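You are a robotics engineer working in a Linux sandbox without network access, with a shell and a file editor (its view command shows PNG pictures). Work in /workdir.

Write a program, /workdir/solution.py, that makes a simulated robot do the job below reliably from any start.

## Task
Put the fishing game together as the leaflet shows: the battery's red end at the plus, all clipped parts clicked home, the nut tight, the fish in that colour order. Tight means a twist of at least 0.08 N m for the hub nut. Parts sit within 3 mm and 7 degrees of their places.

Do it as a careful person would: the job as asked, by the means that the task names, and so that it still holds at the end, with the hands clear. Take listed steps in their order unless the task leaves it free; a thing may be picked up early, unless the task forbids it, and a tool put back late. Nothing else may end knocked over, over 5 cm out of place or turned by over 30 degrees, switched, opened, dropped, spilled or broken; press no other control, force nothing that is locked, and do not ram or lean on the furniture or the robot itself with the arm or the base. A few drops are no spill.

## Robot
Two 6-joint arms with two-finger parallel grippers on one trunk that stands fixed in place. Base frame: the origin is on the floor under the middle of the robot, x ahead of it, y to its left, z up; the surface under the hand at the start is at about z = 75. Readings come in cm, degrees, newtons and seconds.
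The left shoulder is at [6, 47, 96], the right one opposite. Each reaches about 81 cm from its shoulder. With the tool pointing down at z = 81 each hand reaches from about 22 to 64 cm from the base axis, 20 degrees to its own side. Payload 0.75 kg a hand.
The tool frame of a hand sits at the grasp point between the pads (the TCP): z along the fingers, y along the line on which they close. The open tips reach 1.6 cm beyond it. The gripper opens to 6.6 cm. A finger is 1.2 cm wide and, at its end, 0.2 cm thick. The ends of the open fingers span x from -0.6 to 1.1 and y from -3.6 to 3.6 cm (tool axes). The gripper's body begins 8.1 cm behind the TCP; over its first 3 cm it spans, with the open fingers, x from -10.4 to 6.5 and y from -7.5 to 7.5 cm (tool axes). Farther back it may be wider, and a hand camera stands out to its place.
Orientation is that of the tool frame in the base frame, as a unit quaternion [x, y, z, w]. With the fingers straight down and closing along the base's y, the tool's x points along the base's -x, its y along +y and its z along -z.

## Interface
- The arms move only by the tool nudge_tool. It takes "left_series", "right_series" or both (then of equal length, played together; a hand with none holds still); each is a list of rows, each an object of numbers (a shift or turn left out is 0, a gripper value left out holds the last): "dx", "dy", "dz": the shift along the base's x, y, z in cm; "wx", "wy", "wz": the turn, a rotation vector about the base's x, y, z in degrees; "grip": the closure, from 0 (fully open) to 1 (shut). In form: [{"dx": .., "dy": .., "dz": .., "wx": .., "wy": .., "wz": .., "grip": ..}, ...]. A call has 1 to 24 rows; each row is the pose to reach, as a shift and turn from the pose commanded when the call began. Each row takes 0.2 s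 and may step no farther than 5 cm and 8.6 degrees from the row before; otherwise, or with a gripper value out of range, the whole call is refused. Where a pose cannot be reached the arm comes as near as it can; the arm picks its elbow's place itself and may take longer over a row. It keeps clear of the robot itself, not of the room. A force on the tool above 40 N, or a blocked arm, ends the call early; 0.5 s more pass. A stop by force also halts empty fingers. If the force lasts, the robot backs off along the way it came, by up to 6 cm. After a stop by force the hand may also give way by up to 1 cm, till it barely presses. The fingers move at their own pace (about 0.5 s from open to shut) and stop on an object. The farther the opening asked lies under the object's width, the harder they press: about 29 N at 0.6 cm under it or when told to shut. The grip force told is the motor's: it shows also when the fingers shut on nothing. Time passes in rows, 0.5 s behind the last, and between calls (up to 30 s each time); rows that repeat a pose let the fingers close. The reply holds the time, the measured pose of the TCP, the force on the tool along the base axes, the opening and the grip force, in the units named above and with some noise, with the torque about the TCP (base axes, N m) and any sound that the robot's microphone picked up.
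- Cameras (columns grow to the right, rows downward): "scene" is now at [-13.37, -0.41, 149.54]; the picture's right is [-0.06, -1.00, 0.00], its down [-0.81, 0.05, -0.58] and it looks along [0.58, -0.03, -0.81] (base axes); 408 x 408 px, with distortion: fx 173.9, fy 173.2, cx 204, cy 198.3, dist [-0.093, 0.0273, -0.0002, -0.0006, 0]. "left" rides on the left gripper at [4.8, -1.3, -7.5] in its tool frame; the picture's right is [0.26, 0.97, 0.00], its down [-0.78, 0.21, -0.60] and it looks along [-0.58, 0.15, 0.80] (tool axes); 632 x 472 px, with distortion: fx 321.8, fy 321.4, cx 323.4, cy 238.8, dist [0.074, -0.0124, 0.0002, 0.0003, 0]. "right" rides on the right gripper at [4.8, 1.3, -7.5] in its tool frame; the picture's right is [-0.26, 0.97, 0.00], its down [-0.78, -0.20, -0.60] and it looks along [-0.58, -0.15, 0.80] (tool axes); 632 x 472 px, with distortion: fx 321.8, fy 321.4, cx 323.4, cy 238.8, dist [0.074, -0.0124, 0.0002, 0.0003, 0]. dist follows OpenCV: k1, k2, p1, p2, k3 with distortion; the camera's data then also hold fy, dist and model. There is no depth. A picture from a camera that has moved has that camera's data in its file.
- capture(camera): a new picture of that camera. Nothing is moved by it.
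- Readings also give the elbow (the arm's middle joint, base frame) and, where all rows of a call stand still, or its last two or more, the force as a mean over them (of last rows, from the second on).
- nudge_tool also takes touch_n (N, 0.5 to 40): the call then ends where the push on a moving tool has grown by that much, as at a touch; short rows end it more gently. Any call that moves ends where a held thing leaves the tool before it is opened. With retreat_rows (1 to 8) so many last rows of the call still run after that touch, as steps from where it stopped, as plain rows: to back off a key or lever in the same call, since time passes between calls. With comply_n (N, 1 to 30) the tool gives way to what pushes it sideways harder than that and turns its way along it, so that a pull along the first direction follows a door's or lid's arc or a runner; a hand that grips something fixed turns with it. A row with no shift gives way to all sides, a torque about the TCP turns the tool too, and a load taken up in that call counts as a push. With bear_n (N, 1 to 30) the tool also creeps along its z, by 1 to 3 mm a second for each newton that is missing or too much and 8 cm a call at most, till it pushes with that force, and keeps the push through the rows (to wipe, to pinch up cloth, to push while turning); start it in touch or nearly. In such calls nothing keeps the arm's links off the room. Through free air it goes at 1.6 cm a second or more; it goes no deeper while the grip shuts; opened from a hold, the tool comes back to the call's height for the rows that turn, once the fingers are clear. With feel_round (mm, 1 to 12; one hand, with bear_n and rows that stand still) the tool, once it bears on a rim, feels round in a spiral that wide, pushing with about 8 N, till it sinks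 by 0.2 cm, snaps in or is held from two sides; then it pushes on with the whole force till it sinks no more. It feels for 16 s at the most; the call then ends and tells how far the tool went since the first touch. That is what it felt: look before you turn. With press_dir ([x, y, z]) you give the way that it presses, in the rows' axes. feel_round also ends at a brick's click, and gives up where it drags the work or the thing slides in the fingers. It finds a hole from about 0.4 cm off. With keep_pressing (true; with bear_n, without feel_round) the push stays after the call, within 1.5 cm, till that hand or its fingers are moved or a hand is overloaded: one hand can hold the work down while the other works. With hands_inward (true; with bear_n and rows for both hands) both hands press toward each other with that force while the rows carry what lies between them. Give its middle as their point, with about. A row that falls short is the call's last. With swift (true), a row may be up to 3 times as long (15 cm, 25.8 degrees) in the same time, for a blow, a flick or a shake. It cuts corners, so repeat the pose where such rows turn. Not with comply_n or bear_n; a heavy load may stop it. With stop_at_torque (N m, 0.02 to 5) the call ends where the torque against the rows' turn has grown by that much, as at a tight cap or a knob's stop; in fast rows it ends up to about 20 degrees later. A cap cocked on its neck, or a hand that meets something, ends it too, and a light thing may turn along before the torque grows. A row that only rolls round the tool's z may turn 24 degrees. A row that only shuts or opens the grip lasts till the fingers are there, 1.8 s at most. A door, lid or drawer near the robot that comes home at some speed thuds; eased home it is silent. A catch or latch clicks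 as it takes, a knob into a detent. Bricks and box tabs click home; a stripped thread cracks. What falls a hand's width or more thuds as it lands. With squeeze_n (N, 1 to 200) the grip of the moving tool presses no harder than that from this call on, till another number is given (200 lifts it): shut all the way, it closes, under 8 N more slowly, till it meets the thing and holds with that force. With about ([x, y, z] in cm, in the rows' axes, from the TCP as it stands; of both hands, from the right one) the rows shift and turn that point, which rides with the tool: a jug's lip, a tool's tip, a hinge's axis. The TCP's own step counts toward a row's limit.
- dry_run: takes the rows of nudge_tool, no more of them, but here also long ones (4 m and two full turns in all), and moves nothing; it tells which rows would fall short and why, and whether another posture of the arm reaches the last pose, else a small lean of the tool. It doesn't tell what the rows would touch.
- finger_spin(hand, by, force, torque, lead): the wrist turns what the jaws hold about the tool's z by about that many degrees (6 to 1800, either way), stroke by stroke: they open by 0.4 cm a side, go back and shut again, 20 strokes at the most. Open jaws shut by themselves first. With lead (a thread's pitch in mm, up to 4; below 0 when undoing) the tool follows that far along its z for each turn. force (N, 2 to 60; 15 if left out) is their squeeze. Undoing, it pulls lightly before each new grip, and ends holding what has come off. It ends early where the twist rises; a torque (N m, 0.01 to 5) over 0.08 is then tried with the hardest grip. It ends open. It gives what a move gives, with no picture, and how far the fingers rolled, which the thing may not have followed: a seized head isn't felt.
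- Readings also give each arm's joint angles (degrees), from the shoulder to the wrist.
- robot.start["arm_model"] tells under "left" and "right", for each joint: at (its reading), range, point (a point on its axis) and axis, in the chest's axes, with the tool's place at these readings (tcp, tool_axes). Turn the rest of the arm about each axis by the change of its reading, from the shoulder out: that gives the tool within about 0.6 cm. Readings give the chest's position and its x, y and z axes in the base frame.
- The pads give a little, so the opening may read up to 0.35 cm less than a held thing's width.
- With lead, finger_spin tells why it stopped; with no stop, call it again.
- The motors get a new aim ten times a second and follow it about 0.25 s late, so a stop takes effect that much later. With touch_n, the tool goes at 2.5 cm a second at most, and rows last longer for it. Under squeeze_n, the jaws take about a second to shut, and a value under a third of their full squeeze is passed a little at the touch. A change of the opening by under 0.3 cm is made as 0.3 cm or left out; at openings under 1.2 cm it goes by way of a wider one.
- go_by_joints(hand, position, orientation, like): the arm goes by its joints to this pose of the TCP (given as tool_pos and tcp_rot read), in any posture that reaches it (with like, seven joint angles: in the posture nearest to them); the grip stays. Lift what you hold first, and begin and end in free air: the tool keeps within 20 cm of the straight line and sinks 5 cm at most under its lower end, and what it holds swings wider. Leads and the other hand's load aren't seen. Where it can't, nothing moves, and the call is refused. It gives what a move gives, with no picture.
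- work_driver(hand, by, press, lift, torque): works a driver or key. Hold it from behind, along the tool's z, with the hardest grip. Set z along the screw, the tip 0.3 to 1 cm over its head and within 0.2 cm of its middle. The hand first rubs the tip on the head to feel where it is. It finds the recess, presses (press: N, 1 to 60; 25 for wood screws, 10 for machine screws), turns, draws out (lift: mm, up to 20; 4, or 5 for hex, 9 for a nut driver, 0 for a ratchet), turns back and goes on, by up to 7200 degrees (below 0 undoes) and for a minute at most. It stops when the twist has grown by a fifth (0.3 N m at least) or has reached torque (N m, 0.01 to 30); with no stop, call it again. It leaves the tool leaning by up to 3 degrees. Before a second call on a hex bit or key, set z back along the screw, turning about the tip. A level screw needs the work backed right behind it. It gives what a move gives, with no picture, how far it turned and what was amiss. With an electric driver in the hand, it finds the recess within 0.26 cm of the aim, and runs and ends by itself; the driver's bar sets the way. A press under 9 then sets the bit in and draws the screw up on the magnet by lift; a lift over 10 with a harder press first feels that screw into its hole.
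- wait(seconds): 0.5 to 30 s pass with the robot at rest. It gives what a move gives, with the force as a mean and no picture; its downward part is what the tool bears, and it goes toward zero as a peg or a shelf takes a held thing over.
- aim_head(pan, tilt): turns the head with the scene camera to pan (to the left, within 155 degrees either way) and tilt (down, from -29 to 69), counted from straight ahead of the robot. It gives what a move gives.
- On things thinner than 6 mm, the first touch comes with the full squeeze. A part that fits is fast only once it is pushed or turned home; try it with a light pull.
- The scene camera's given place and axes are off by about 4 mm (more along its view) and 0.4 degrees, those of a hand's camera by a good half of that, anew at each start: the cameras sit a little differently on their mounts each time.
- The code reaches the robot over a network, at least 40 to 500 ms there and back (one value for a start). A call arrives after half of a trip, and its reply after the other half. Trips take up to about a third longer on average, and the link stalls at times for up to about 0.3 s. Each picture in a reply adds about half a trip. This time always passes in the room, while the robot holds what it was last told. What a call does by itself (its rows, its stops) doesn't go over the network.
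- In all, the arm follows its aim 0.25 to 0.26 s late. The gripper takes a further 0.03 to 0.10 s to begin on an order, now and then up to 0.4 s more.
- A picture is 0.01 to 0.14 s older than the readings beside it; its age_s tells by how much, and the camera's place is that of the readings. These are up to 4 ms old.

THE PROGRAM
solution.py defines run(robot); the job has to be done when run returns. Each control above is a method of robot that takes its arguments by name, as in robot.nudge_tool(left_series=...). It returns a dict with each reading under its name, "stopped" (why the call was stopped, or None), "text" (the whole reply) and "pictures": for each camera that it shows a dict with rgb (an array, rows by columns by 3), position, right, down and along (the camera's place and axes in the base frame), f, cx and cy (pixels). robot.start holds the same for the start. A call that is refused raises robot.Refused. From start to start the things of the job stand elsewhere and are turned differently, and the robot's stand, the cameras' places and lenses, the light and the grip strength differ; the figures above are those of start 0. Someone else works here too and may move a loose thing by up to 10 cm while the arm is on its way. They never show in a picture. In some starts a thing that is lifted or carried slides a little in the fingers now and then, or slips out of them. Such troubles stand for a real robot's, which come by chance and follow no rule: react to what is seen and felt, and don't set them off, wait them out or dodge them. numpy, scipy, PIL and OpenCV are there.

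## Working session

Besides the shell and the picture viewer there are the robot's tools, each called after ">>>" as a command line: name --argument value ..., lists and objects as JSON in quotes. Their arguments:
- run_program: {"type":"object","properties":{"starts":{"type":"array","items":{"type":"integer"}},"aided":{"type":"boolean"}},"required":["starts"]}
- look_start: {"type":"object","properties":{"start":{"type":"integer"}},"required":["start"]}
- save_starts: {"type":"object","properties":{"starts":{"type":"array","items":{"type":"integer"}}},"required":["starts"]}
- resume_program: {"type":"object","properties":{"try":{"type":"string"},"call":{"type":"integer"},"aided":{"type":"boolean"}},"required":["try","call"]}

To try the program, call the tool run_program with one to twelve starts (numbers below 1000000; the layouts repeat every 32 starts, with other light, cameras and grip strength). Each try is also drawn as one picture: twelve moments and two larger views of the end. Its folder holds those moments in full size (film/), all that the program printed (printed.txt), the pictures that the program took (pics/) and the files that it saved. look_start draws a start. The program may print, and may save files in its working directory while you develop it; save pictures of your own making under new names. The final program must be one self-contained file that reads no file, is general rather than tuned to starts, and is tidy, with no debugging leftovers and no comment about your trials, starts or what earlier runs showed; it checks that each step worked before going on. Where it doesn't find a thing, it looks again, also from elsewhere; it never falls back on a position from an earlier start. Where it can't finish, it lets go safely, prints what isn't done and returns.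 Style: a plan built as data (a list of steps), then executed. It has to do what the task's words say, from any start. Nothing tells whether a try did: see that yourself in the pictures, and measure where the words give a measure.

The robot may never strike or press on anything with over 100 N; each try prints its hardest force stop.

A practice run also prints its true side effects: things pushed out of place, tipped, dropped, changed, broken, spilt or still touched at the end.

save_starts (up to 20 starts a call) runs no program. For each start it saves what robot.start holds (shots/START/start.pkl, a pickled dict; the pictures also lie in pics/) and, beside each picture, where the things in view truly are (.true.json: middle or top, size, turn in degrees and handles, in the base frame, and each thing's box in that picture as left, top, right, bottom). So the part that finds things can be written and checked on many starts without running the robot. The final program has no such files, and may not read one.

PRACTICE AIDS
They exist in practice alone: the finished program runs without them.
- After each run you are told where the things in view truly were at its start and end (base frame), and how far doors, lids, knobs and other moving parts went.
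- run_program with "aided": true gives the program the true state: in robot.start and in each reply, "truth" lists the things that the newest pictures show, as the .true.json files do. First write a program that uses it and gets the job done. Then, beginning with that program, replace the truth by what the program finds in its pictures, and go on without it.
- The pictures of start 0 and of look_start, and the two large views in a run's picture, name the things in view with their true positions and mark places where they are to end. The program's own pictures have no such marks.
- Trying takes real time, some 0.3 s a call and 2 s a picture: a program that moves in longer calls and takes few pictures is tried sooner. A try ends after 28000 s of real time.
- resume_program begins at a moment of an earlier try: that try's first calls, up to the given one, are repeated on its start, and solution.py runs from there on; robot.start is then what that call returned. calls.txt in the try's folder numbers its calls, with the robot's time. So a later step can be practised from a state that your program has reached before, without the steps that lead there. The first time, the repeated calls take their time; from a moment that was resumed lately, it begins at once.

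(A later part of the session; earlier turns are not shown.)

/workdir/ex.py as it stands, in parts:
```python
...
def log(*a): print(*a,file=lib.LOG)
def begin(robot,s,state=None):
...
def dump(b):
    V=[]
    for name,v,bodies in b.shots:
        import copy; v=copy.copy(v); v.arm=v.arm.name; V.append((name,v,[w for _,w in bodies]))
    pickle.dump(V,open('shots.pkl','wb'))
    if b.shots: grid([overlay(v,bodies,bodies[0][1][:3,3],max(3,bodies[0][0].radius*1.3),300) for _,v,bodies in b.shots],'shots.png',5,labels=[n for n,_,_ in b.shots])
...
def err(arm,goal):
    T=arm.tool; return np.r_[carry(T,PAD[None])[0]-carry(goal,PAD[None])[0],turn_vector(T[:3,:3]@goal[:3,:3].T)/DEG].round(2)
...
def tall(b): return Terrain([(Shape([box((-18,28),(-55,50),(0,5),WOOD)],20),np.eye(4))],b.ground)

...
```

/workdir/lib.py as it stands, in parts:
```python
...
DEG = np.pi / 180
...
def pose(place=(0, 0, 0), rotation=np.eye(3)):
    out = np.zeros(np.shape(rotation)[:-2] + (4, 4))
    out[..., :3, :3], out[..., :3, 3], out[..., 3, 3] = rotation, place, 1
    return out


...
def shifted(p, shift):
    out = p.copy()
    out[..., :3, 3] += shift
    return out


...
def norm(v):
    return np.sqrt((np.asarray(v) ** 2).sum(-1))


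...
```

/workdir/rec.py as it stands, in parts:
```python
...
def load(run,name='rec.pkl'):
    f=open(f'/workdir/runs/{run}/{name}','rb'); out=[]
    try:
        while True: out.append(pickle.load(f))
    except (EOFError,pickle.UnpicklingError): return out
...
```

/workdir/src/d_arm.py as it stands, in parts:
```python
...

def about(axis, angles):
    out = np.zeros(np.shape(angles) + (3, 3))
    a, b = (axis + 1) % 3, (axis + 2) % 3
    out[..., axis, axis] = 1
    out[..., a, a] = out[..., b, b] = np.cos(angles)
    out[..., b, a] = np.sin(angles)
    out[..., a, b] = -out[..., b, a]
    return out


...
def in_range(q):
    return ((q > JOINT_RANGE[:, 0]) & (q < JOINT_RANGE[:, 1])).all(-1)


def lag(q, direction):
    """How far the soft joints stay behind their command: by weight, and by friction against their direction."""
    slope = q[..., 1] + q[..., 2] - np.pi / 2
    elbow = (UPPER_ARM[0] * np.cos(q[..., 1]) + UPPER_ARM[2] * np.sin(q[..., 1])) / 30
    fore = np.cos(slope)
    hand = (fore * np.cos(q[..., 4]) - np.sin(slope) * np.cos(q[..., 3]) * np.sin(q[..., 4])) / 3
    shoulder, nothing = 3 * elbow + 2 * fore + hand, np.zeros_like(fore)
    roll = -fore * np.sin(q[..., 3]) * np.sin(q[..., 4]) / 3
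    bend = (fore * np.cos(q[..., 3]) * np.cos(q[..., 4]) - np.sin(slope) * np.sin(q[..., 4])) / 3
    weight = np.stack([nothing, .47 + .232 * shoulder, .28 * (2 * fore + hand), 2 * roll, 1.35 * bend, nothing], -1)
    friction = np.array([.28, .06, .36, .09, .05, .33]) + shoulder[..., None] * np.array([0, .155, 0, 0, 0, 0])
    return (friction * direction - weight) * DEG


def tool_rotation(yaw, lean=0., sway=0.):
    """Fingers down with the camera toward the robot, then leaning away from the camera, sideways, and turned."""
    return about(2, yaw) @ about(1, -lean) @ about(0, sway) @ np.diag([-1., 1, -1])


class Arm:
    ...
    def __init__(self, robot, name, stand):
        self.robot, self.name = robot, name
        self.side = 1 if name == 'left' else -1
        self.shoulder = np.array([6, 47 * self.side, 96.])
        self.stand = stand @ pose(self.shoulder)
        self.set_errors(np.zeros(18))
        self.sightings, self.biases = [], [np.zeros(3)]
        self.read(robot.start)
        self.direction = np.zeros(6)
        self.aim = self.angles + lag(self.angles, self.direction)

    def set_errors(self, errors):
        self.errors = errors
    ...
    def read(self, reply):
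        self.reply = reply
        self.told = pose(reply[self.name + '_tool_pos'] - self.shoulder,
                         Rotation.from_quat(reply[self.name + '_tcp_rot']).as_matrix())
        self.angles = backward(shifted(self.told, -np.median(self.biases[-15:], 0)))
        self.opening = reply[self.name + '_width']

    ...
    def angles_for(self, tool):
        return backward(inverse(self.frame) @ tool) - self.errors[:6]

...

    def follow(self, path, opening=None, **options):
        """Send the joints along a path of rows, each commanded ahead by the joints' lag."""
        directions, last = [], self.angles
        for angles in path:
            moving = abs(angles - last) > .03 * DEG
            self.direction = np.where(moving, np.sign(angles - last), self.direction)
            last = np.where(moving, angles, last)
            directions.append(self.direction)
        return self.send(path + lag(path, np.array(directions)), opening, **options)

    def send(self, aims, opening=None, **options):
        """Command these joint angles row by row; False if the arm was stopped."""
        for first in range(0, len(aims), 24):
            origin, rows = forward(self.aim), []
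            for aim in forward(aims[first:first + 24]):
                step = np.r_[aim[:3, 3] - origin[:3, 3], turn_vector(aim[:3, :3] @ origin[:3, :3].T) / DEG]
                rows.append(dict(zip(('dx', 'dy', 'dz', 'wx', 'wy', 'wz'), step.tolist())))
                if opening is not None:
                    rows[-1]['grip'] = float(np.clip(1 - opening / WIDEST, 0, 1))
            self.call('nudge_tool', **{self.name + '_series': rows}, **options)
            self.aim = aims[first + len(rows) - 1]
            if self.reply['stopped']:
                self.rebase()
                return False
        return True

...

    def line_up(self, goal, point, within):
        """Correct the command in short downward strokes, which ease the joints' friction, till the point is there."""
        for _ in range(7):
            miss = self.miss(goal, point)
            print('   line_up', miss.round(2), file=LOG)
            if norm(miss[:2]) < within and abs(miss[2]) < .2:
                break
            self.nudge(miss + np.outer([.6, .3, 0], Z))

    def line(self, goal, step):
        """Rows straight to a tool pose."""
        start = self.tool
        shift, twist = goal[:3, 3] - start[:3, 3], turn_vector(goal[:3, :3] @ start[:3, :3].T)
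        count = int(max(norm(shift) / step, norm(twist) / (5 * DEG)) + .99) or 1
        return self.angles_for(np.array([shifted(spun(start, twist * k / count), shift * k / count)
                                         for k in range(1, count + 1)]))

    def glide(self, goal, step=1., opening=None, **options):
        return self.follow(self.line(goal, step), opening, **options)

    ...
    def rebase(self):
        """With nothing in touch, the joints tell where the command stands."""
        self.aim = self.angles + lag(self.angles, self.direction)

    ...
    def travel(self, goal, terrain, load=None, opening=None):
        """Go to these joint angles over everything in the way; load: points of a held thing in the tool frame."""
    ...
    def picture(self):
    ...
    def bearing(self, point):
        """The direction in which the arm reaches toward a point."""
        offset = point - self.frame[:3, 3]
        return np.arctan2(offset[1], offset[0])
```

```bash
cd /workdir; cat ex.py tools.py cache.py rec.py solution.py build.py lay.py; ls runs; python3 lay.py $(seq 0 21)
```

```text
"""experiment helpers (development only)"""
import os,sys,pickle,time
os.environ['OPENBLAS_NUM_THREADS']='1'
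import lib,rec,tools
from lib import *
from tools import overlay,grid,origin
LOG=None
def log(*a): print(*a,file=lib.LOG)
def begin(robot,s,state=None):
    lib.LOG=open('log.txt','w',buffering=1); robot=rec.Recorder(robot)
    if state is None: b,T,_=tools.survey(s)
    else: b,T=pickle.load(open(f'/workdir/runs/{state}','rb')); b.fixed=[(BOARD,np.eye(4)),(BASE,np.eye(4)),(FITTINGS,np.eye(4))]
    b.__class__=Job; b.robot=robot; b.s=s; b.T=T; b.shots=lib.SHOTS=[]
    for a in b.arms: a.robot=robot; a.read(robot.start)
    if state is None:
        for a in b.arms: a.rebase()
        b.parts=[Part(KINDS[n],w) for n,w in pickle.load(open(f'/workdir/v/P{s}.pkl','rb'))]
    else:
        for p in b.parts: p.kind=KINDS[p.kind]
    stand=b.arms[0].stand@pose(-b.arms[0].shoulder)
    b.ground=Terrain(b.fixed+[(CLUTTER,np.eye(4)),(PLATFORM,stand)])
    return b
def save(b,name):
    import copy
    c=copy.copy(b); c.robot=c.ground=c.fixed=c.shots=None; c.views=[]; c.arms=[copy.copy(a) for a in b.arms]
    for a in c.arms: a.robot=a.reply=None
    c.parts=[copy.copy(p) for p in b.parts]
    for p in c.parts: p.kind=p.kind.name
    pickle.dump((c,b.T),open(name,'wb')); log('saved',name,'at call',b.robot.n)
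def dump(b):
    V=[]
    for name,v,bodies in b.shots:
        import copy; v=copy.copy(v); v.arm=v.arm.name; V.append((name,v,[w for _,w in bodies]))
    pickle.dump(V,open('shots.pkl','wb'))
    if b.shots: grid([overlay(v,bodies,bodies[0][1][:3,3],max(3,bodies[0][0].radius*1.3),300) for _,v,bodies in b.shots],'shots.png',5,labels=[n for n,_,_ in b.shots])
def tp(b,name,k=0): return [t for t in b.T if t['name']==name][k]['p']
def grip_pose(point,closing,approach):
    R=np.c_[np.cross(closing,approach),closing,approach]; return pose(point-R@PAD,R)
def err(arm,goal):
    T=arm.tool; return np.r_[carry(T,PAD[None])[0]-carry(goal,PAD[None])[0],turn_vector(T[:3,:3]@goal[:3,:3].T)/DEG].round(2)
def say(arm,tag,goal=None):
    r=arm.reply; txt=[l for l in r['text'].splitlines() if not l.startswith(('left_','right_','chest','head','time')) and 'joints allow' not in l]
    log(tag,'' if goal is None else err(arm,goal),'F',r[arm.name+'_force'],'w',r[arm.name+'_width'],'g',r[arm.name+'_grasp_force'],r['stopped'] or '',' | '.join(txt)[:400])
def truth(b,name):
    r=b.robot.last; return [(np.round(np.array(t['centre'])-origin(b.s),2),t.get('yaw'),t.get('tilt')) for t in r.get('truth',[]) or [] if t['name']==name]
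def snap(b,arm,name,shape,where,lee=leeway(.3,5),others=None,reaches=(12,6,3),tname=None):
    v=arm.picture(); f=fit_pose(shape,where,[v],lee,reaches,b.fixed if others is None else others)
    log(' snap',name,'score',round(f.score,2),'d',(f.where[:3,3]-where[:3,3]).round(2),(turn_vector(f.where[:3,:3]@where[:3,:3].T)/DEG).round(1),'at',f.where[:3,3].round(2),truth(b,tname) if tname else '')
    b.shots.append((name,v,[(shape,f.where)])); return v,f
def settle(arm,goal,tol=.05,n=4):
    for k in range(n):
        arm.rebase(); e=err(arm,goal); log('  settle',e)
        if norm(e[:2])<tol and abs(e[2])<.15: break
        up=shifted(goal,Z*.5); arm.follow(arm.angles_for(np.array([up,up,shifted(goal,Z*.25),goal])))
def tall(b): return Terrain([(Shape([box((-18,28),(-55,50),(0,5),WOOD)],20),np.eye(4))],b.ground)

def named(b,name): return [p for p in b.parts if p.kind.name==name and not p.placed][0]
def tname(p): return {v:k for k,v in tools.TRUE.items()}[p.kind.name]
def near_truth(b,p):
    T=truth(b,tname(p)); return min(T,key=lambda t:norm(t[0]-p.where[:3,3])) if T else None
def state(b,arm,tag,held):
    w=arm.tool@held; r=arm.reply; txt=[l for l in r['text'].splitlines() if not l.startswith(('left_','right_','chest','head','time')) and 'joints allow' not in l]
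    log(tag,'part',w[:3,3].round(2),'F',r[arm.name+'_force'],'w',r[arm.name+'_width'],'t',r['time'],r['stopped'] or '',' | '.join(txt)[:500])
def fetch(b,p,goal,height):
    while True:
        leg=choose_leg(b.arms,p,goal,b.terrain(p)); held=b.take(p,leg)
        if leg.stop is None: break
        tool,held=b.bring(p,leg,held,leg.stop,.8); leg.arm.shift(-.85*Z,.3); state(b,leg.arm,'down',held); b.let_go(leg.arm,leg.width); p.where=tool@held
        p.where=b.refit(p,[leg.arm.picture()]).where; log('truth',near_truth(b,p))
    tool,held=b.bring(p,leg,held,goal,height); return leg,tool,held
def bear(b,arm,held,n,rows=6,**k):
    arm.nudge([0*Z]*rows,bear_n=n,press_dir=[0,0,-1],**k); state(b,arm,f'bear {n}',held)
def finish(b,leg,p,held):
    p.where=leg.arm.tool@held; b.let_go(leg.arm,leg.width); p.where=b.refit(p,[leg.arm.picture()]).where; log('truth',near_truth(b,p)); p.placed=True
GOALS=dict(tools.goals())
import os
os.environ.setdefault('OPENBLAS_NUM_THREADS','1')
import pickle,sys,time
import lib
from lib import *
from mont import grid,plot
np.set_printoptions(precision=3,suppress=True,linewidth=170)
def overlay(view,bodies,centre=None,half=None,out=400,others=(),most=2000,gamma=.65,rot=True):
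    if centre is None: A=np.array([[1.,0,0],[0,1,0]]); size=view.size
    else:
        u=view.project(np.array(centre,float)); d=norm(np.array(centre)-view.where[:3,3]); s=out/(2*half*view.focal[0]/d); A=np.array([[s,0,out/2-s*u[0]],[0,s,out/2-s*u[1]]]); size=(out,out)
    im=cv2.warpAffine(view.image,A,size,flags=cv2.INTER_CUBIC); im=(im/255.)**gamma; im=np.ascontiguousarray((im/max(np.percentile(im,99.5),.3)).clip(0,1)*255).astype(np.uint8)
    for shape,where in bodies:
        o=view.outline(shape,where,others,most)
        for p in o.pixels@A[:,:2].T+A[:,2]: cv2.circle(im,(int(round(p[0])),int(round(p[1]))),0 if centre is None else 1,(255,0,255),-1)
    return im
def oldviews(idx=None):
    import kin
    V=pickle.load(open('/workdir/v/VB.pkl','rb')); MK=cv2.imread('/workdir/v/mask.png',0); MK={'left':MK[:,:632],'right':MK[:,632:]}; out=[]
    for h,p,C in (V if idx is None else [V[i] for i in idx]):
        v=View(p,C); v.open&=(cv2.remap(MK[h],straightening(*v.focal,*v.centre,tuple(p['dist']),v.size),None,0)>0).astype(np.uint8); v.hand=h; out.append(v)
    return out
def fit_shape(builder,p0,items,sig=.1,iters=4,reach=3,free=None,pose_sig=(.3,5)):
    """items: list of [pose, views]; refines the parameters and the poses together"""
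    from scipy.spatial import cKDTree
    p0=np.array(p0,float); p=p0.copy(); n=len(p); free=range(n) if free is None else free
    for it in range(iters):
        H=np.eye(n)/sig**2; g=(p0-p)/sig**2; res=[]
        for item in items:
            S=builder(p,*item[2:]); alt={k:builder(p+.02*np.eye(n)[k],*item[2:]) for k in free}
            item[0]=fit_pose(S,item[0],item[1],leeway(*pose_sig),(reach+2,reach,reach),most=600).where; J=[];r=[];w=[]
            for v in item[1]:
                o=v.outline(S,item[0],(),900)
                if len(o.points)<5: continue
                off,ev=v.search(o,reach); pull=ev*np.exp(-.5*(off/(reach/2))**2); k=pull.argmax(1); i=np.arange(len(k)); Jp=np.zeros((len(k),n))
                key=lambda q:np.c_[q.points*10,np.abs(q.across)*3]
                for j,A in alt.items():
                    a=v.outline(A,item[0],(),5000); d,m=cKDTree(key(a)).query(key(o)); dd=((a.pixels[m]-o.pixels)*a.across[m]).sum(1)*np.sign((a.across[m]*o.across).sum(1))/.02
                    Jp[:,j]=np.where((d<2)&(abs(dd)<1.6*v.focal[0]/norm(o.points-v.where[:3,3])),dd,0)
                J.append(np.c_[Jp,v.slopes(o,item[0][:3,3])]); r.append(off[i,k]); w.append(pull[i,k]*o.weights)
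            J,r,w=map(np.concatenate,(J,r,w)); A=(J.T*w)@J; b=(J.T*w)@r; A[n:,n:]+=np.linalg.inv(leeway(*pose_sig)); K=A[:n,n:]@np.linalg.inv(A[n:,n:])
            H+=A[:n,:n]-K@A[n:,:n]; g+=b[:n]-K@b[n:]; res.append(np.sqrt((w*r*r).sum()/w.sum()))
        p+=np.linalg.solve(H,g)
    print('p',p,'\n sd',np.sqrt(np.diag(np.linalg.inv(H))),'rms',np.round(res,2)); return p
OFFS={0:(0,0),11:(0,0),12:(0,0),1:(0,15),13:(0,15),2:(10,0),3:(15,-5),4:(10,5),7:(10,5),5:(5,10),6:(0,5),8:(10,10),17:(10,10),9:(5,5),14:(5,5),16:(5,5),19:(5,5),21:(5,5),10:(-5,0),15:(0,-5),18:(-5,10),20:(0,10)}
def origin(s): return np.array([41.3+OFFS[s%32][0],-5+OFFS[s%32][1],75])
def survey(s):
    b,T,scene=pickle.load(open(f'/workdir/v/S{s}.pkl','rb'))
    for v in b.views: v.image=cv2.imdecode(v.image,1); v.open=cv2.imdecode(v.open,0)
    b.fixed=[(BOARD,np.eye(4)),(BASE,np.eye(4)),(FITTINGS,np.eye(4))]
    for t in T: t['p']=np.array(t['centre'])-origin(s)
    return b,T,scene
SURVEYS=[1,2,4,5,7,8,10,13,15,16,18,20]
def ortho(views,x,y,z,hx,hy,res=.04,ruler=1):
    """median top view; image up = +x, left = +y"""
    xs=np.arange(x+hx,x-hx,-res); ys=np.arange(y+hy,y-hy,-res); out=[]
    for i in range(0,len(xs),40):
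        P=np.stack(np.meshgrid(xs[i:i+40],ys,[z],indexing='ij'),-1)[:,:,0]; S=[np.full(P.shape,999,np.int16)]
        for v in views:
            u=v.project(P); m=v.shows(u)&(((P-v.where[:3,3])@v.where[:3,2])>3)
            if not m.any(): continue
            c=v.colours(u).astype(np.int16); c[~m]=999; S.append(c)
        S=np.sort(np.array(S),0); n=(S<999).sum(0); out.append(np.take_along_axis(S,(n//2)[None],0)[0])
    im=np.ascontiguousarray(np.concatenate(out).clip(0,255).astype(np.uint8))
    for a in np.arange(np.ceil((x-hx)/ruler)*ruler,x+hx,ruler):
        r=int(round((x+hx-a)/res)); cv2.line(im,(0,r),(6,r),(255,0,255)); cv2.putText(im,f'{a:g}',(8,r+3),0,.3,(255,0,255))
        for b_ in np.arange(np.ceil((y-hy)/ruler)*ruler,y+hy,ruler): cv2.circle(im,(int(round((y+hy-b_)/res)),r),0,(255,0,255))
    for a in np.arange(np.ceil((y-hy)/ruler)*ruler,y+hy,ruler):
        c=int(round((y+hy-a)/res)); cv2.line(im,(c,0),(c,6),(255,0,255)); cv2.putText(im,f'{a:g}',(c-8,16),0,.3,(255,0,255))
    return im
TRUE={'pond turntable':'turntable','game battery':'battery','geared motor':'motor','drive cog':'cog','motor housing':'housing','hub nut':'nut','fishing rod':'rod','red fish':'red fish','yellow fish':'yellow fish','white fish':'white fish'}
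def true_parts(b,T,search=True):
    """parts from the truth; tilted ones get their orientation by trying many against the views"""
    out=[]
    for t in T:
        if t['name'] not in TRUE: continue
        k=KINDS[TRUE[t['name']]]; V=sorted([v for v in b.views if v.shows(v.project(t['p'][None]))[0]],key=lambda v:norm(v.where[:3,3]-t['p']))[:5]
        Rs=[turn(Z*(t['yaw']+90)*DEG)]
        if k.name=='battery': Rs=[turn(Y*np.pi/2)]
        elif k.name=='rod': Rs=[turn(-X*np.pi/2)]
        elif t['tilt']:
            Rs=[turn(Z*a*DEG)@turn(Y*s*t['tilt']*DEG) for a in range(0,360,20) for s in ((1,) if k.round else (1,-1))]
        F=[fit_pose(k.shape,pose(t['p'],R),V,leeway(.1,10 if t['tilt'] else 2),(5,3),b.fixed if len(Rs)==1 else (),120) for R in Rs]
        f=max(F,key=lambda f:f.score); p=Part(k,f.where); p.score=f.score; p.t=t; p.V=V; out.append(p)
    return out
def goals():
    G={'battery':pose((0,-11,2.95),turn(Y*np.pi/2)),'motor':pose((0,-6.8,3.37)),'cog':pose((0,-5.36,4.45)),'housing':pose((0,-8.85,4.4)),'turntable':pose((0,3.8,4.9)),'nut':pose((0,3.8,7))}
    L=list(G.items())+[(('red','yellow','white')[k%3]+' fish',pose(SPINDLE+POND_HOLES[k]+Z*5.6)) for k in range(9)]+[('rod',pose((x,-1.1,4.6),turn(-X*np.pi/2))) for x in (9.2,-9.2)]
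    return L
from tools import *
import rec,glob
lib.LOG=open('/dev/null','w')
rows=[]
orig=Arm.follow
def follow(s,path,*a,**k):
    q0=s.angles.copy(); r=orig(s,path,*a,**k); rows.append((s.side,path[-1],s.angles.copy(),s.aim.copy(),s.direction.copy(),path[-1]-path[-3] if len(path)>2 else path[-1]-q0)); return r
Arm.follow=follow
def truth_of(L):
    T={}
    for n,k,r in L:
        for t in r.get('truth',[]) or []:
            T[(t['name'],tuple(t['centre']))]=t
    return list(T.values())
for d in sorted(glob.glob('runs/013_start*')):
    run=d.split('/')[1]; R=rec.Replay(run); b=Bench(R); b.survey(); T=truth_of(R.L)
    base=[t for t in T if t['name']=='game base']
    print(run,len(T),base[:1])
    for a in b.arms: a.robot=None; a.reply=None
    b.robot=None
    for v in b.views: v.image=cv2.imencode('.png',v.image)[1]; v.open=cv2.imencode('.png',v.open)[1]
    b.ground=None; b.fixed=None
    pickle.dump((b,T,R.start['pictures']['scene']),open(f'v/S{run.split("start")[1]}.pkl','wb'))
pickle.dump(rows,open('v/lagrows.pkl','wb'))
"""development only: record and replay the robot's replies"""
import pickle,cv2,numpy as np,time,copy
def pack(r):
    r=dict(r)
    if r.get('pictures'): r['pictures']={c:{**p,'rgb':cv2.imencode('.png',np.ascontiguousarray(p['rgb']),[cv2.IMWRITE_PNG_COMPRESSION,1])[1]} for c,p in r['pictures'].items()}
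    return r
def unpack(r):
    r=dict(r)
    if r.get('pictures'): r['pictures']={c:{**p,'rgb':cv2.imdecode(p['rgb'],1)} for c,p in r['pictures'].items()}
    return r
class Recorder:
    def __init__(s,robot,name='rec.pkl'):
        s._r=robot; s.start=robot.start; s.Refused=robot.Refused; s._f=open(name,'wb'); s.n=0; s.last=robot.start; s.truth={}; s.time=0; s._put('start',{},robot.start)
    def _put(s,n,k,r):
        pickle.dump((n,k,pack(r)),s._f); s._f.flush(); s.time=r.get('time',s.time)
    def __getattr__(s,n):
        def f(**k):
            r=getattr(s._r,n)(**k); s.n+=1; s._put(n,k,r); s.last=r; return r
        return f
def load(run,name='rec.pkl'):
    f=open(f'/workdir/runs/{run}/{name}','rb'); out=[]
    try:
        while True: out.append(pickle.load(f))
    except (EOFError,pickle.UnpicklingError): return out
class End(BaseException): pass
class Replay:
    class Refused(Exception): pass
    def __init__(s,run): s.L=load(run); s.start=unpack(s.L[0][2]); s.n=0; s.time=0
    def __getattr__(s,n):
        def f(**k):
            s.n+=1
            while s.n<len(s.L) and s.L[s.n][0]!=n and n=='capture': s.n+=1
            if s.n>=len(s.L): raise End
            if s.L[s.n][0]!=n: s.n-=1; return s.last
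            r=unpack(s.L[s.n][2]); s.time=r.get('time',s.time)
            if n!='capture': s.last=r
            return r
        return f
import sys; sys.path.insert(0,'/workdir')
from ex import *
def run(robot):
    b=begin(robot,10); R,L=b.arms; ter=tall(b); out={}
    T=pose((0,3,12),tool_rotation(20*DEG,0.)); 
    def stairs(name,step,n,rows=1,hold=0):
        R.travel(R.angles_for(shifted(T,-step*n*.5-unit(step)*2+Z*4)),ter); R.shift(unit(step)*2); D=[]
        for k in range(n):
            R.nudge([step*(j+1)/rows for j in range(rows)]+[step]*hold); D.append((R.aim.copy(),R.angles.copy(),np.array(R.reply['right_joint angles']),R.reply['time']))
        out[name]=D
    stairs('z.05',-Z*.05,40); stairs('z.5',-Z*.5,16); stairs('z.5 r3',-Z*.5,16,3,2); stairs('x.05',X*.05,30); stairs('x.5',X*.5,14)
    pickle.dump(out,open('st.pkl','wb'))
import glob,sys
out=sys.argv[1] if len(sys.argv)>1 else 'lib.py'
open('/workdir/'+out,'w').write(''.join(open(f).read() for f in sorted(glob.glob('/workdir/src/*.py'))).rstrip()+'\n')
import json,pickle,sys,numpy as np
for s in map(int,sys.argv[1:]):
    T=json.load(open(f'shots/{s}/pics/000_scene.true.json'))['things']
    tt=[t for t in T if t['name']=='pond turntable']
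    ho=[t for t in T if t['name']=='motor housing']
    o=np.array(tt[0]['centre'])-[45.3,20.5,77.8] if tt else np.array(ho[0]['centre'])-[37.5,-34,77.4]
    out=[]
    for t in T:
        c=np.array(t['centre'])-o
        if t['yaw']==-90 and t['tilt']==0 and 'motor' not in t['name'][-5:] and t['name'] not in('hub nut','drive cog'): continue
        out.append(f"{t['name'].split()[0][0]+t['name'].split()[1][:3]}({c[0]:.0f},{c[1]:.0f},{c[2]:.1f} y{t['yaw']:.0f} t{t['tilt']})")
    print(s,o.round(1),len(T),' '.join(out))
002_start1
003_start0
005_start0
006_start0
006_start10
006_start12
007_start0
008_start0
008_start10
009_start0
010_start0
011_start0
012_start0
012_start3
013_start1
013_start10
013_start13
013_start15
013_start16
013_start18
013_start2
013_start20
013_start4
013_start5
013_start7
013_start8
014_start10
015_start10
016_start10
017_start10
018_start10
0 [0. 0. 0.] 16 yfis(35,-23,78.1 y-68 t0) wfis(61,-31,76.7 y-10 t180) yfis(56,-38,76.7 y159 t0) gmot(49,-42,76.7 y105 t140) dcog(30,33,75.6 y120 t0)
1 [ 0. 15.  0.] 16 rfis(43,-38,78.1 y-83 t0) yfis(52,-38,78.1 y-172 t0) gmot(38,-24,77.7 y-90 t0) dcog(30,24,77.0 y46 t0) hnut(25,9,76.1 y73 t36)
2 [10.  0.  0.] 16 rfis(58,-24,76.2 y-98 t88) yfis(58,-39,76.7 y-179 t0) gmot(28,-16,77.5 y65 t90) dcog(30,36,75.6 y23 t0) hnut(33,13,77.1 y-150 t0)
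3 [15. -5.  0.] 16 yfis(38,-22,78.1 y-23 t0) yfis(54,-38,78.1 y29 t0) gmot(27,-18,77.5 y-155 t90) hnut(28,11,77.1 y-139 t0)
4 [10.  5.  0.] 16 yfis(48,-39,78.1 y-121 t0) yfis(58,-39,76.7 y110 t0) gmot(37,-25,77.5 y6 t90) hnut(25,11,76.1 y-150 t38)
5 [ 5. 10.  0.] 16 yfis(42,-22,78.1 y-153 t0) rfis(58,-23,76.2 y27 t88) yfis(57,-38,76.7 y-104 t0) gmot(38,-24,77.7 y-90 t0) hnut(25,6,76.3 y156 t56)
6 [0. 5. 0.] 16 yfis(50,-39,78.1 y-89 t0) gmot(38,-26,77.5 y54 t90) dcog(28,28,77.0 y-172 t0) hnut(30,12,77.1 y11 t0)
7 [10.  5.  0.] 16 yfis(43,-22,78.1 y70 t0) wfis(36,-26,78.1 y-170 t0) yfis(58,-36,76.2 y-83 t88) wfis(48,-21,78.1 y-5 t0) gmot(40,-43,77.0 y104 t22) dcog(30,34,75.6 y-153 t0) hnut(29,16,77.1 y-179 t0)
8 [10. 10.  0.] 16 rfis(39,-34,78.1 y156 t0) yfis(56,-38,76.7 y0 t0) gmot(28,-13,77.5 y-98 t90) dcog(36,32,75.6 y172 t0) mhou(43,-42,76.7 y-165 t14) hnut(27,11,77.1 y27 t0)
9 [5. 5. 0.] 16 gmot(37,-42,76.6 y-42 t109) dcog(30,24,77.0 y21 t0) hnut(33,16,77.1 y-53 t0)
10 [-5.  0.  0.] 16 yfis(61,-37,76.7 y167 t180) gmot(48,-44,76.3 y178 t0) dcog(28,28,77.0 y-131 t0) hnut(34,13,77.1 y-124 t0)
11 [0. 0. 0.] 16 yfis(43,-21,78.1 y-26 t0) wfis(35,-27,78.1 y-4 t0) gmot(27,-3,77.5 y-132 t90) dcog(44,32,75.6 y-119 t0) hnut(26,6,77.1 y-152 t0)
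12 [0. 0. 0.] 16 yfis(57,-38,76.7 y-134 t0) gmot(38,-24,77.7 y-90 t0) dcog(39,32,75.6 y168 t0) hnut(25,18,76.2 y-24 t54)
13 [ 2.  24.1  0. ] 16 ptur(45,20,77.8 y-1 t0) wfis(53,-38,78.1 y-130 t0) yfis(56,-48,76.7 y-80 t0) gmot(32,-52,76.1 y-17 t90) dcog(35,26,75.6 y-74 t0) hnut(30,3,77.1 y60 t0)
14 [5. 5. 0.] 16 yfis(57,-36,76.7 y177 t0) gmot(35,-24,77.5 y-86 t90) dcog(31,29,77.0 y82 t0) hnut(32,16,77.1 y-21 t0)
15 [ 0. -5.  0.] 16 yfis(64,-36,76.2 y-61 t78) gmot(47,-44,76.3 y172 t0) dcog(34,30,77.0 y112 t0) hnut(32,17,77.1 y86 t0)
16 [5. 5. 0.] 16 yfis(48,-38,78.1 y-98 t0) yfis(55,-38,78.1 y136 t0) gmot(28,1,77.5 y88 t90) dcog(29,24,77.0 y162 t0) mhou(39,-42,76.9 y-6 t17) hnut(25,16,76.3 y87 t61)
17 [10. 10.  0.] 16 yfis(42,-21,78.1 y-34 t0) yfis(48,-38,78.1 y95 t0) yfis(64,-36,76.2 y100 t78) gmot(38,-24,77.7 y-90 t0) dcog(28,26,77.0 y-100 t0) hnut(30,12,77.1 y-7 t0)
18 [-5. 10.  0.] 16 yfis(65,-35,76.2 y-85 t78) gmot(36,-25,77.5 y-106 t90) dcog(34,25,77.0 y-11 t0) hnut(27,6,77.1 y105 t0)
19 [5. 5. 0.] 16 yfis(56,-37,76.7 y109 t0) gmot(26,-7,77.5 y138 t90) dcog(33,23,77.0 y-12 t0) hnut(27,11,77.1 y127 t0)
20 [ 0. 10.  0.] 16 gmot(38,-24,77.7 y-90 t0) dcog(46,34,75.8 y-173 t131) hnut(26,10,77.1 y-105 t0)
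21 [5. 5. 0.] 16 yfis(41,-22,78.1 y152 t0) yfis(59,-38,76.7 y60 t0) gmot(28,-17,77.5 y79 t90) dcog(27,27,77.0 y-142 t0) hnut(27,12,77.1 y123 t0)
```

View /workdir/start0/pics/000_scene.png

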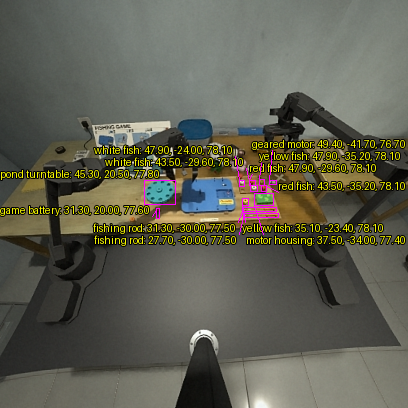

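```bash
cd /workdir; cat > t12.py <<'E'
from tools import *
out=pickle.load(open('runs/018_start10/st.pkl','rb'))
for name in ('x.05','z.5','z.5 r3'):
    D=out[name]; print(name)
    for aim,ang,q,t in D[:22]:
        print(((aim-D[0][0])/DEG).round(2),((ang-D[0][1])/DEG).round(2),((aim-ang)/DEG).round(2),round(t,1))
E
python3 t12.py; head -5 runs/016_start10/calls.txt; sed -n 55,62p runs/016_start10/calls.txt; wc -l runs/016_start10/calls.txt; cat runs/016_start10/log.txt | cut -c1-260 | head -90
```

```text
x.05
[0. 0. 0. 0. 0. 0.] [0. 0. 0. 0. 0. 0.] [ 0.14 -1.74  1.26 -0.47 -1.13  0.03] 213.2
[-0.04  0.07 -0.13  0.    0.06 -0.05] [-0.    0.04 -0.07  0.    0.03 -0.  ] [ 0.1  -1.71  1.2  -0.47 -1.1  -0.02] 214.2
[-0.09  0.15 -0.26  0.    0.12 -0.09] [-0.08  0.11 -0.1  -0.   -0.01 -0.08] [ 0.12 -1.71  1.1  -0.46 -1.01  0.01] 215.2
[-0.13  0.22 -0.4   0.    0.17 -0.14] [-0.12  0.23 -0.28 -0.    0.05 -0.12] [ 0.13 -1.75  1.14 -0.46 -1.01  0.01] 216.1
[-0.18  0.29 -0.53  0.    0.23 -0.18] [-0.17  0.32 -0.59 -0.    0.26 -0.17] [ 0.13 -1.78  1.32 -0.46 -1.16  0.02] 217.1
[-0.22  0.37 -0.66  0.01  0.29 -0.23] [-0.19  0.35 -0.66 -0.    0.3  -0.19] [ 0.1  -1.73  1.25 -0.46 -1.14 -0.01] 218.1
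[-0.27  0.44 -0.8   0.01  0.35 -0.28] [-0.26  0.48 -0.83 -0.    0.35 -0.26] [ 0.13 -1.78  1.3  -0.46 -1.13  0.01] 219.1
[-0.31  0.52 -0.93  0.01  0.41 -0.32] [-0.28  0.51 -0.89 -0.    0.38 -0.28] [ 0.1  -1.74  1.22 -0.46 -1.09 -0.02] 220.1
[-0.36  0.59 -1.07  0.01  0.47 -0.37] [-0.35  0.47 -0.87 -0.08  0.32 -0.35] [ 0.13 -1.62  1.07 -0.37 -0.98  0.01] 221.0
[-0.4   0.67 -1.2   0.01  0.53 -0.41] [-0.4   0.69 -1.21 -0.    0.52 -0.51] [ 0.13 -1.77  1.27 -0.45 -1.12  0.13] 222.0
[-0.45  0.74 -1.34  0.01  0.59 -0.46] [-0.39  0.72 -1.23 -0.08  0.43 -0.39] [ 0.08 -1.73  1.15 -0.37 -0.96 -0.04] 223.0
[-0.49  0.82 -1.48  0.01  0.65 -0.5 ] [-0.4   0.78 -1.32 -0.08  0.45 -0.4 ] [ 0.05 -1.71  1.1  -0.37 -0.93 -0.08] 224.1
[-0.53  0.89 -1.62  0.01  0.71 -0.55] [-0.48  1.07 -1.71 -0.    0.64 -0.49] [ 0.09 -1.92  1.36 -0.45 -1.06 -0.03] 225.0
[-0.58  0.97 -1.75  0.01  0.77 -0.59] [-0.57  1.02 -1.67 -0.    0.65 -0.58] [ 0.13 -1.79  1.18 -0.45 -1.01  0.01] 226.0
[-0.62  1.05 -1.89  0.01  0.83 -0.64] [-0.58  1.05 -1.76 -0.    0.7  -0.58] [ 0.09 -1.75  1.13 -0.45 -1.   -0.03] 227.0
[-0.67  1.12 -2.03  0.02  0.9  -0.68] [-0.61  1.22 -2.08 -0.    0.85 -0.73] [ 0.08 -1.84  1.3  -0.45 -1.08  0.07] 228.0
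[-0.71  1.2  -2.17  0.02  0.96 -0.73] [-0.67  1.25 -2.13 -0.    0.88 -0.79] [ 0.09 -1.79  1.22 -0.44 -1.05  0.08] 229.0
[-0.76  1.28 -2.31  0.02  1.02 -0.78] [-0.73  1.45 -2.39 -0.    0.93 -0.85] [ 0.11 -1.92  1.34 -0.44 -1.04  0.1 ] 230.0
[-0.8   1.36 -2.46  0.02  1.08 -0.82] [-0.83  1.46 -2.44 -0.01  0.97 -0.95] [ 0.17 -1.85  1.24 -0.44 -1.02  0.16] 231.0
[-0.84  1.44 -2.6   0.02  1.15 -0.87] [-0.85  1.49 -2.5  -0.01  1.   -0.97] [ 0.14 -1.8   1.16 -0.44 -0.98  0.13] 232.0
[-0.89  1.51 -2.74  0.02  1.21 -0.91] [-0.93  1.51 -2.54 -0.01  1.03 -1.05] [ 0.18 -1.74  1.07 -0.44 -0.95  0.17] 232.9
[-0.93  1.59 -2.88  0.02  1.27 -0.96] [-0.97  1.67 -2.91 -0.01  1.24 -1.09] [ 0.17 -1.82  1.29 -0.44 -1.09  0.16] 233.9
z.5
[0. 0. 0. 0. 0. 0.] [0. 0. 0. 0. 0. 0.] [ 0.36 -3.05  1.48 -0.4  -0.72  0.45] 162.2
[-0.   -0.05  1.05  0.   -1.    0.01] [-0.    0.02  0.87  0.   -0.9   0.01] [ 0.36 -3.13  1.66 -0.4  -0.82  0.45] 163.2
[-0.01 -0.08  2.05  0.   -1.97  0.03] [ 0.01 -0.03  1.66  0.   -1.79  0.03] [ 0.34 -3.1   1.87 -0.41 -0.9   0.44] 164.1
[-0.01 -0.08  3.01 -0.   -2.93  0.04] [-0.02 -0.02  2.72 -0.   -2.69  0.01] [ 0.37 -3.11  1.77 -0.4  -0.95  0.48] 165.1
[-0.02 -0.06  3.92 -0.   -3.87  0.05] [ 0.02 -0.08  3.7  -0.08 -3.7   0.06] [ 0.32 -3.03  1.7  -0.32 -0.88  0.44] 166.1
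[-0.02 -0.01  4.8  -0.   -4.78  0.07] [-0.01 -0.13  4.83 -0.   -4.71  0.04] [ 0.35 -2.94  1.44 -0.4  -0.79  0.47] 167.2
[-0.03  0.06  5.63 -0.   -5.69  0.08] [-0.01 -0.17  5.43  0.   -5.58  0.05] [ 0.34 -2.82  1.68 -0.41 -0.82  0.47] 168.2
[-0.03  0.14  6.43 -0.   -6.57  0.09] [-0.   -0.22  6.67  0.   -6.61  0.07] [ 0.33 -2.69  1.24 -0.41 -0.68  0.47] 169.2
[-0.04  0.25  7.2  -0.01 -7.45  0.1 ] [-0.06 -0.25  7.39  0.08 -7.55  0.02] [ 0.38 -2.55  1.28 -0.49 -0.61  0.53] 170.2
[-0.04  0.38  7.93 -0.01 -8.3   0.11] [-0.06 -0.25  7.85  0.09 -8.32  0.02] [ 0.38 -2.42  1.56 -0.5  -0.7   0.54] 171.2
[-0.05  0.52  8.63 -0.01 -9.15  0.12] [-0.07 -0.29  8.4   0.09 -9.    0.02] [ 0.38 -2.24  1.71 -0.5  -0.87  0.55] 172.1
[-0.05  0.68  9.3  -0.01 -9.98  0.14] [-0.04 -0.35  9.12  0.01 -9.91  0.07] [ 0.35 -2.01  1.65 -0.43 -0.79  0.51] 173.2
[ -0.05   0.86   9.94  -0.01 -10.8    0.15] [ -0.07  -0.27   9.72   0.09 -10.67   0.03] [ 0.38 -1.92  1.7  -0.51 -0.85  0.57] 174.2
[ -0.06   1.06  10.55  -0.02 -11.61   0.16] [ -0.1   -0.37  10.91   0.09 -11.76   0.01] [ 0.4  -1.63  1.12 -0.51 -0.57  0.59] 175.2
[ -0.06   1.27  11.14  -0.02 -12.41   0.17] [ -0.05  -0.26  11.06   0.01 -12.25   0.08] [ 0.35 -1.52  1.56 -0.43 -0.87  0.53] 176.1
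[ -0.07   1.49  11.7   -0.02 -13.19   0.18] [ -0.08  -0.18  11.7    0.01 -13.14   0.06] [ 0.37 -1.37  1.48 -0.44 -0.77  0.56] 177.2
z.5 r3
[0. 0. 0. 0. 0. 0.] [0. 0. 0. 0. 0. 0.] [ 0.45 -2.16  2.19 -0.56 -1.31  0.53] 182.3
[-0.   -0.02  0.99  0.   -0.97  0.01] [ 0.05 -0.12  0.91 -0.08 -1.03  0.17] [ 0.39 -2.05  2.27 -0.48 -1.25  0.37] 184.1
[-0.01 -0.01  1.93  0.   -1.92  0.03] [ 0.06 -0.1   2.15 -0.08 -2.13  0.19] [ 0.38 -2.06  1.96 -0.48 -1.09  0.37] 185.9
[-0.01  0.02  2.83 -0.   -2.85  0.04] [ 0.04 -0.08  3.11 -0.08 -3.11  0.18] [ 0.39 -2.05  1.9  -0.48 -1.05  0.39] 187.8
[-0.02  0.08  3.68 -0.   -3.76  0.05] [ 0.05 -0.15  3.87 -0.08 -3.96  0.19] [ 0.38 -1.93  2.   -0.48 -1.11  0.39] 189.5
[-0.02  0.15  4.5  -0.   -4.65  0.06] [ 0.03 -0.16  4.75 -0.08 -4.83  0.18] [ 0.4  -1.84  1.93 -0.48 -1.13  0.41] 191.3
[-0.03  0.25  5.28 -0.   -5.53  0.08] [ 0.03 -0.06  5.42 -0.08 -5.6   0.2 ] [ 0.39 -1.85  2.04 -0.48 -1.23  0.41] 193.1
[-0.03  0.37  6.02 -0.   -6.39  0.09] [ 0.02 -0.03  6.03 -0.08 -6.41  0.08] [ 0.39 -1.76  2.17 -0.49 -1.29  0.53] 194.9
[-0.04  0.51  6.73 -0.01 -7.24  0.1 ] [ 0.03  0.    6.84 -0.08 -7.25  0.1 ] [ 0.38 -1.65  2.08 -0.49 -1.3   0.53] 196.6
[-0.04  0.66  7.41 -0.01 -8.07  0.11] [ 0.02  0.23  7.54 -0.08 -8.17 -0.02] [ 0.39 -1.72  2.05 -0.49 -1.2   0.66] 198.4
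[-0.04  0.83  8.06 -0.01 -8.89  0.12] [-0.    0.49  8.21 -0.08 -8.95  0.08] [ 0.41 -1.81  2.03 -0.49 -1.25  0.57] 200.2
[-0.05  1.02  8.68 -0.01 -9.7   0.13] [ 0.03  0.67  8.73 -0.16 -9.72  0.13] [ 0.37 -1.8   2.14 -0.41 -1.28  0.53] 201.9
[ -0.05   1.23   9.27  -0.01 -10.5    0.14] [  0.03   0.74   9.5   -0.16 -10.57   0.15] [ 0.36 -1.67  1.96 -0.41 -1.24  0.52] 203.7
[ -0.06   1.45   9.83  -0.02 -11.28   0.15] [ -0.01   0.98   9.8   -0.08 -11.18   0.1 ] [ 0.4  -1.69  2.22 -0.49 -1.41  0.58] 205.5
[ -0.06   1.69  10.37  -0.02 -12.05   0.16] [  0.03   1.26  10.21  -0.16 -11.96   0.16] [ 0.35 -1.73  2.35 -0.41 -1.41  0.53] 207.2
[ -0.07   1.94  10.88  -0.02 -12.81   0.17] [ -0.03   1.52  10.99  -0.08 -12.91   0.1 ] [ 0.41 -1.74  2.08 -0.49 -1.21  0.61] 209.0
1 4.5 s nudge_tool
2 7.2 s nudge_tool
3 7.6 s capture
4 10.7 s nudge_tool
5 11.0 s capture
55 108.7 s nudge_tool
56 109.0 s capture
57 111.9 s nudge_tool
58 118.2 s nudge_tool
59 120.4 s nudge_tool
60 120.6 s capture
61 122.2 s nudge_tool
62 123.5 s nudge_tool
194 runs/016_start10/calls.txt
leg battery left cost 0.0 5.0 tilt 1 (array([-5. ,  5. ,  4.1]), array([1., 0., 0.]))
  refit battery 0.52 [-0.   -0.01  0.01] [-10.01  25.02   2.61]
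   line_up [0.18 0.08 0.1 ]
   line_up [0.16 0.01 0.16]
   line_up [ 0.23 -0.13  0.17]
   line_up [-0.    0.02 -0.05]
  at part [-0.3   0.35 -0.29]
  width 1.27
  tool for [0.]
  in hand 0.37 [ 0.02  0.    0.02  0.   -0.03 -0.  ]
   line_up [-0.06  0.02  0.07]
   line_up [ 0.03 -0.02  0.14]
down part [-5.01  4.97  4.19] F [0.0, 0.3, 2.6] w 1.27 t 137.7  
  refit battery 0.39 [ 0.02 -0.22 -0.  ] [-4.98  4.78  4.1 ]
truth (array([-5. ,  4.8,  4.1]), -89.0, 10)
leg battery right cost 0.0 1.0 tilt 0 None
  refit battery 0.4 [-0.   -0.01  0.01] [-4.98  4.78  4.1 ]
   line_up [ 0.08  0.15 -0.05]
   line_up [0.2  0.28 0.13]
   line_up [ 0.02 -0.06  0.21]
   line_up [-0.02 -0.15  0.16]
   line_up [ 0.02 -0.09  0.27]
   line_up [0.13 0.09 0.34]
   line_up [0.27 0.31 0.23]
  at part [-0.27 -0.64 -0.79]
  width 0.0
  tool for [0.1]
  in hand 0.16 [ 0.17 -0.01  0.01  0.   -0.06 -0.01]
   line_up [-0.04 -0.09  0.09]
   line_up [0.15 0.11 0.36]
   line_up [0.31 0.31 0.34]
   line_up [ 0.01 -0.04 -0.17]
saved battery.pkl at call 40
above part [ -0.01 -10.96   4.52] F [-3.6, -4.9, 2.2] w 0.0 t 181.5  
step part [  0.11 -10.82   4.45] F [-2.6, -3.6, 1.7] w 0.0 t 182.7  
step part [  0.17 -10.74   4.3 ] F [-0.7, -2.2, 2.9] w 0.0 t 183.9  
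step part [  0.18 -10.73   3.96] F [-2.2, -2.4, 2.5] w 0.0 t 185.1  
step part [  0.21 -10.69   3.65] F [-1.1, -1.6, 1.8] w 0.0 t 186.3  
step part [  0.25 -10.63   3.35] F [-0.8, -1.7, 2.8] w 0.0 t 187.4  
step part [  0.3  -10.57   3.1 ] F [0.1, -0.3, 3.4] w 0.0 t 188.6  
bear 8 part [  0.38 -10.5    1.29] F [0.3, 0.1, 6.2] w 0.0 t 190.6  
bear 15 part [  0.42 -10.5    1.27] F [-2.6, -4.3, 16.2] w 0.0 t 192.6  
bear 25 part [  0.47 -10.49   1.27] F [-7.9, -9.0, 29.2] w 0.0 t 194.6  
  refit battery 0.0 [0. 0. 0.] [  0.47 -10.49   1.27]
truth (array([-5. ,  6. ,  4.1]), -88.0, 84)
leg motor right cost 0.0 0.0 tilt 1 None
  refit motor 0.48 [-0.04  0.03  0.01] [  7.19 -38.78   1.36]
   line_up [ 0.19 -0.    0.06]
   line_up [-0.1  -0.02 -0.01]
  at part [-0.33 -0.07 -0.11]
  width 2.08
  tool for [1.5]
  in hand 0.25 [-0.26 -0.    0.09 -0.02  0.1   0.01]
   line_up [-0.02 -0.07  0.13]
   line_up [-0.07 -0.05 -0.26]
   line_up [-0.06 -0.07 -0.1 ]
   line_up [ 0.04 -0.    0.  ]
saved motor.pkl at call 66
above part [-0.04 -6.8   4.97] F [3.8, 5.3, -2.2] w 2.08 t 223.9  
step part [ 0.01 -6.76  4.95] F [3.5, 4.0, 0.2] w 2.08 t 225.0  
step part [ 0.02 -6.76  4.81] F [0.8, 3.2, 0.7] w 2.08 t 226.2  
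step part [ 0.07 -6.73  4.75] F [-0.7, 0.6, 1.3] w 2.08 t 227.4  
step part [ 0.1  -6.71  4.5 ] F [-0.1, 0.8, 2.6] w 2.08 t 228.6  
step part [ 0.1  -6.72  4.18] F [-0.2, -0.1, 3.5] w 2.08 t 229.8  
step part [ 0.12 -6.72  3.98] F [0.1, 1.1, 2.2] w 2.08 t 231.0  
step part [ 0.1  -6.69  3.66] F [-1.1, 0.7, 3.1] w 2.08 t 232.2  
bear 8 part [ 0.14 -6.66  3.59] F [-3.9, -3.0, 10.3] w 2.08 t 234.4  
bear 15 part [ 0.15 -6.63  3.57] F [-4.8, -4.1, 19.9] w 2.08 t 236.4  
bear 25 part [ 0.17 -6.61  3.56] F [-6.2, -7.5, 26.3] w 2.08 t 238.3  
  refit motor 0.14 [-0.15 -0.01 -0.03] [ 0.02 -6.62  3.53]
truth (array([ 0.1, -6.7,  3.6]), -89.0, 4)
leg cog left cost 1.2 2.2 tilt 20 None
  refit cog 0.21 [-0.02  0.08 -0.  ] [-13.75  32.77   1.99]
   line_up [ 0.05 -0.08 -0.05]
  at part [-0.04 -0.08 -0.03]
  width 2.13
  tool for [2.]
  in hand 0.19 [-0.07 -0.   -0.05  0.    0.   -0.08]
   line_up [-0.28 -0.03 -0.23]
   line_up [ 0.09 -0.    0.2 ]
   line_up [ 0.16 -0.09  0.25]
   line_up [ 0.12 -0.06  0.08]
   line_up [ 0.12 -0.01 -0.02]
   line_up [-0.04  0.28 -0.29]
   line_up [ 0.06 -0.02  0.56]
saved cog.pkl at call 97
above part [-0.2  -5.08  4.95] F [-0.3, -0.6, -1.1] w 2.13 t 274.8  
step part [-0.19 -5.15  5.  ] F [-5.1, 8.4, 0.2] w 2.13 t 276.0  
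step part [-0.12 -5.29  5.04] F [-1.1, 0.9, 1.7] w 2.13 t 277.2  
step part [-0.08 -5.34  5.05] F [-2.2, 4.7, 2.7] w 2.13 t 278.4  
```

```bash
cd /workdir; python3 - <<'E'
import re
s=open('src/d_arm.py').read()
s=s.replace('''def lag(q, direction):
    """How far the soft joints stay behind their command: by weight, and by friction against their direction."""''','''def lag(q, direction):
    """How far the soft joints stay behind their command: by weight, and by friction against their direction."""''')
s=s.replace('''        self.direction = np.zeros(6)
        self.aim = self.angles + lag(self.angles, self.direction)
''','''        self.direction, self.trim, self.doubt = np.zeros(6), np.zeros((6, 2)), LAG_DOUBT.copy()
        self.rebase()
''')
a=s.index('    def follow(self'); b=s.index('    def send(self')
s=s[:a]+'''    def ahead(self, angles, direction):
        """The command that leaves the joints at these angles."""
        return angles + lag(angles, direction) + self.trim[:, 0] + self.trim[:, 1] * direction

    def follow(self, path, opening=None, free=True, **options):
        """Send the joints along a path of rows; free: nothing is in touch at its end."""
        directions, last, start = [], self.angles, self.angles
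        for angles in path:
            moving = abs(angles - last) > .03 * DEG
            self.direction = np.where(moving, np.sign(angles - last), self.direction)
            last = np.where(moving, angles, last)
            directions.append(self.direction)
        arrived = self.send(self.ahead(path, np.array(directions)), opening, **options)
        if arrived and free:
            self.learn(path[-1] - self.angles, min(norm(path[-1] - start) / (40 * DEG) + .02, 1))
        return arrived

    def learn(self, shortfall, novelty):
        """Trim the weight and friction of each joint by how far it fell short (a Kalman filter)."""
        self.doubt += novelty * (LAG_DOUBT - self.doubt)
        causes = np.c_[np.ones(6), self.direction]
        spread = (self.doubt @ causes[..., None])[..., 0]
        gain = spread / ((spread * causes).sum(1) + JOINT_NOISE ** 2)[:, None]
        self.trim += gain * shortfall.clip(-.6 * DEG, .6 * DEG)[:, None]
        self.doubt -= gain[:, :, None] * spread[:, None]

'''+s[b:]
a=s.index('    def line_up(self'); b=s.index('    def line(self')
s=s[:a]+s[b:]
s=s.replace('''        self.aim = self.angles + lag(self.angles, self.direction)

    def paced''','''        self.aim = self.ahead(self.angles, self.direction)

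    def paced''')
s=s.replace('''

def about(axis''','''JOINT_NOISE = np.array([.03, .08, .14, .05, .09, .06]) * DEG
LAG_DOUBT = (np.array([(.05, .04), (.15, .08), (.15, .08), (.1, .03), (.15, .03), (.05, .04)]) * DEG)[..., None] ** 2 * np.eye(2)


def about(axis''').replace("* DEG]\nJOINT_NOISE","* DEG]\nJOINT_NOISE").replace("* DEG]JOINT_NOISE","* DEG]\nJOINT_NOISE")
open('src/d_arm.py','w').write(s)
s=open('ex.py').read()
s=s.replace("    for a in b.arms: a.robot=robot; a.read(robot.start)\n","    for a in b.arms:\n        a.robot=robot; a.read(robot.start)\n        if not hasattr(a,'trim'): a.trim,a.doubt=np.zeros((6,2)),LAG_DOUBT.copy()\n")
open('ex.py','w').write(s)
E
grep -n "JOINT_NOISE =" -B3 -A3 src/d_arm.py; python3 build.py
cat > solution.py <<'E'
import sys; sys.path.insert(0,'/workdir')
from ex import *
def run(robot):
    b=begin(robot,10); R,L=b.arms; ter=tall(b); out=[]; rng=np.random.default_rng(0)
    for k in range(14):
        P=np.array([rng.uniform(-10,10),rng.uniform(-20,4),9]); T=pose(P,tool_rotation(R.bearing(P)+rng.uniform(-70,70)*DEG,rng.uniform(0,20)*DEG))
        if not in_range(R.angles_for(shifted(T,4*Z))): continue
        R.travel(R.angles_for(shifted(T,3*Z)),ter); E=[err(R,shifted(T,3*Z))[:3]]; R.picture()
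        for h in (2,1.4,.9,.5,.5,0):
            R.glide(shifted(T,h*Z),.4); E.append(err(R,shifted(T,h*Z))[:3]); out.append((k,h,R.aim,R.angles,R.direction,R.trim.copy(),R.angles_for(shifted(T,h*Z))))
        log(k,' '.join(str(e) for e in E)); log('    ',(R.trim.T/DEG).round(2).tolist())
    pickle.dump(out,open('st.pkl','wb'))
E
```

```text
52-# How far the joints' zeros, the shoulder and the camera's mount may be off at first.
53-ERROR_SPREAD = np.r_[np.array([1, 1, 1, 3, 3, 3]) * DEG, 2, 2, 1, np.array([.6, .6, 3]) * DEG,
54-                     .2, .2, .5, np.array([.2, .2, .2]) * DEG]
55:JOINT_NOISE = np.array([.03, .08, .14, .05, .09, .06]) * DEG
56-LAG_DOUBT = (np.array([(.05, .04), (.15, .08), (.15, .08), (.1, .03), (.15, .03), (.05, .04)]) * DEG)[..., None] ** 2 * np.eye(2)
57-
58-
```

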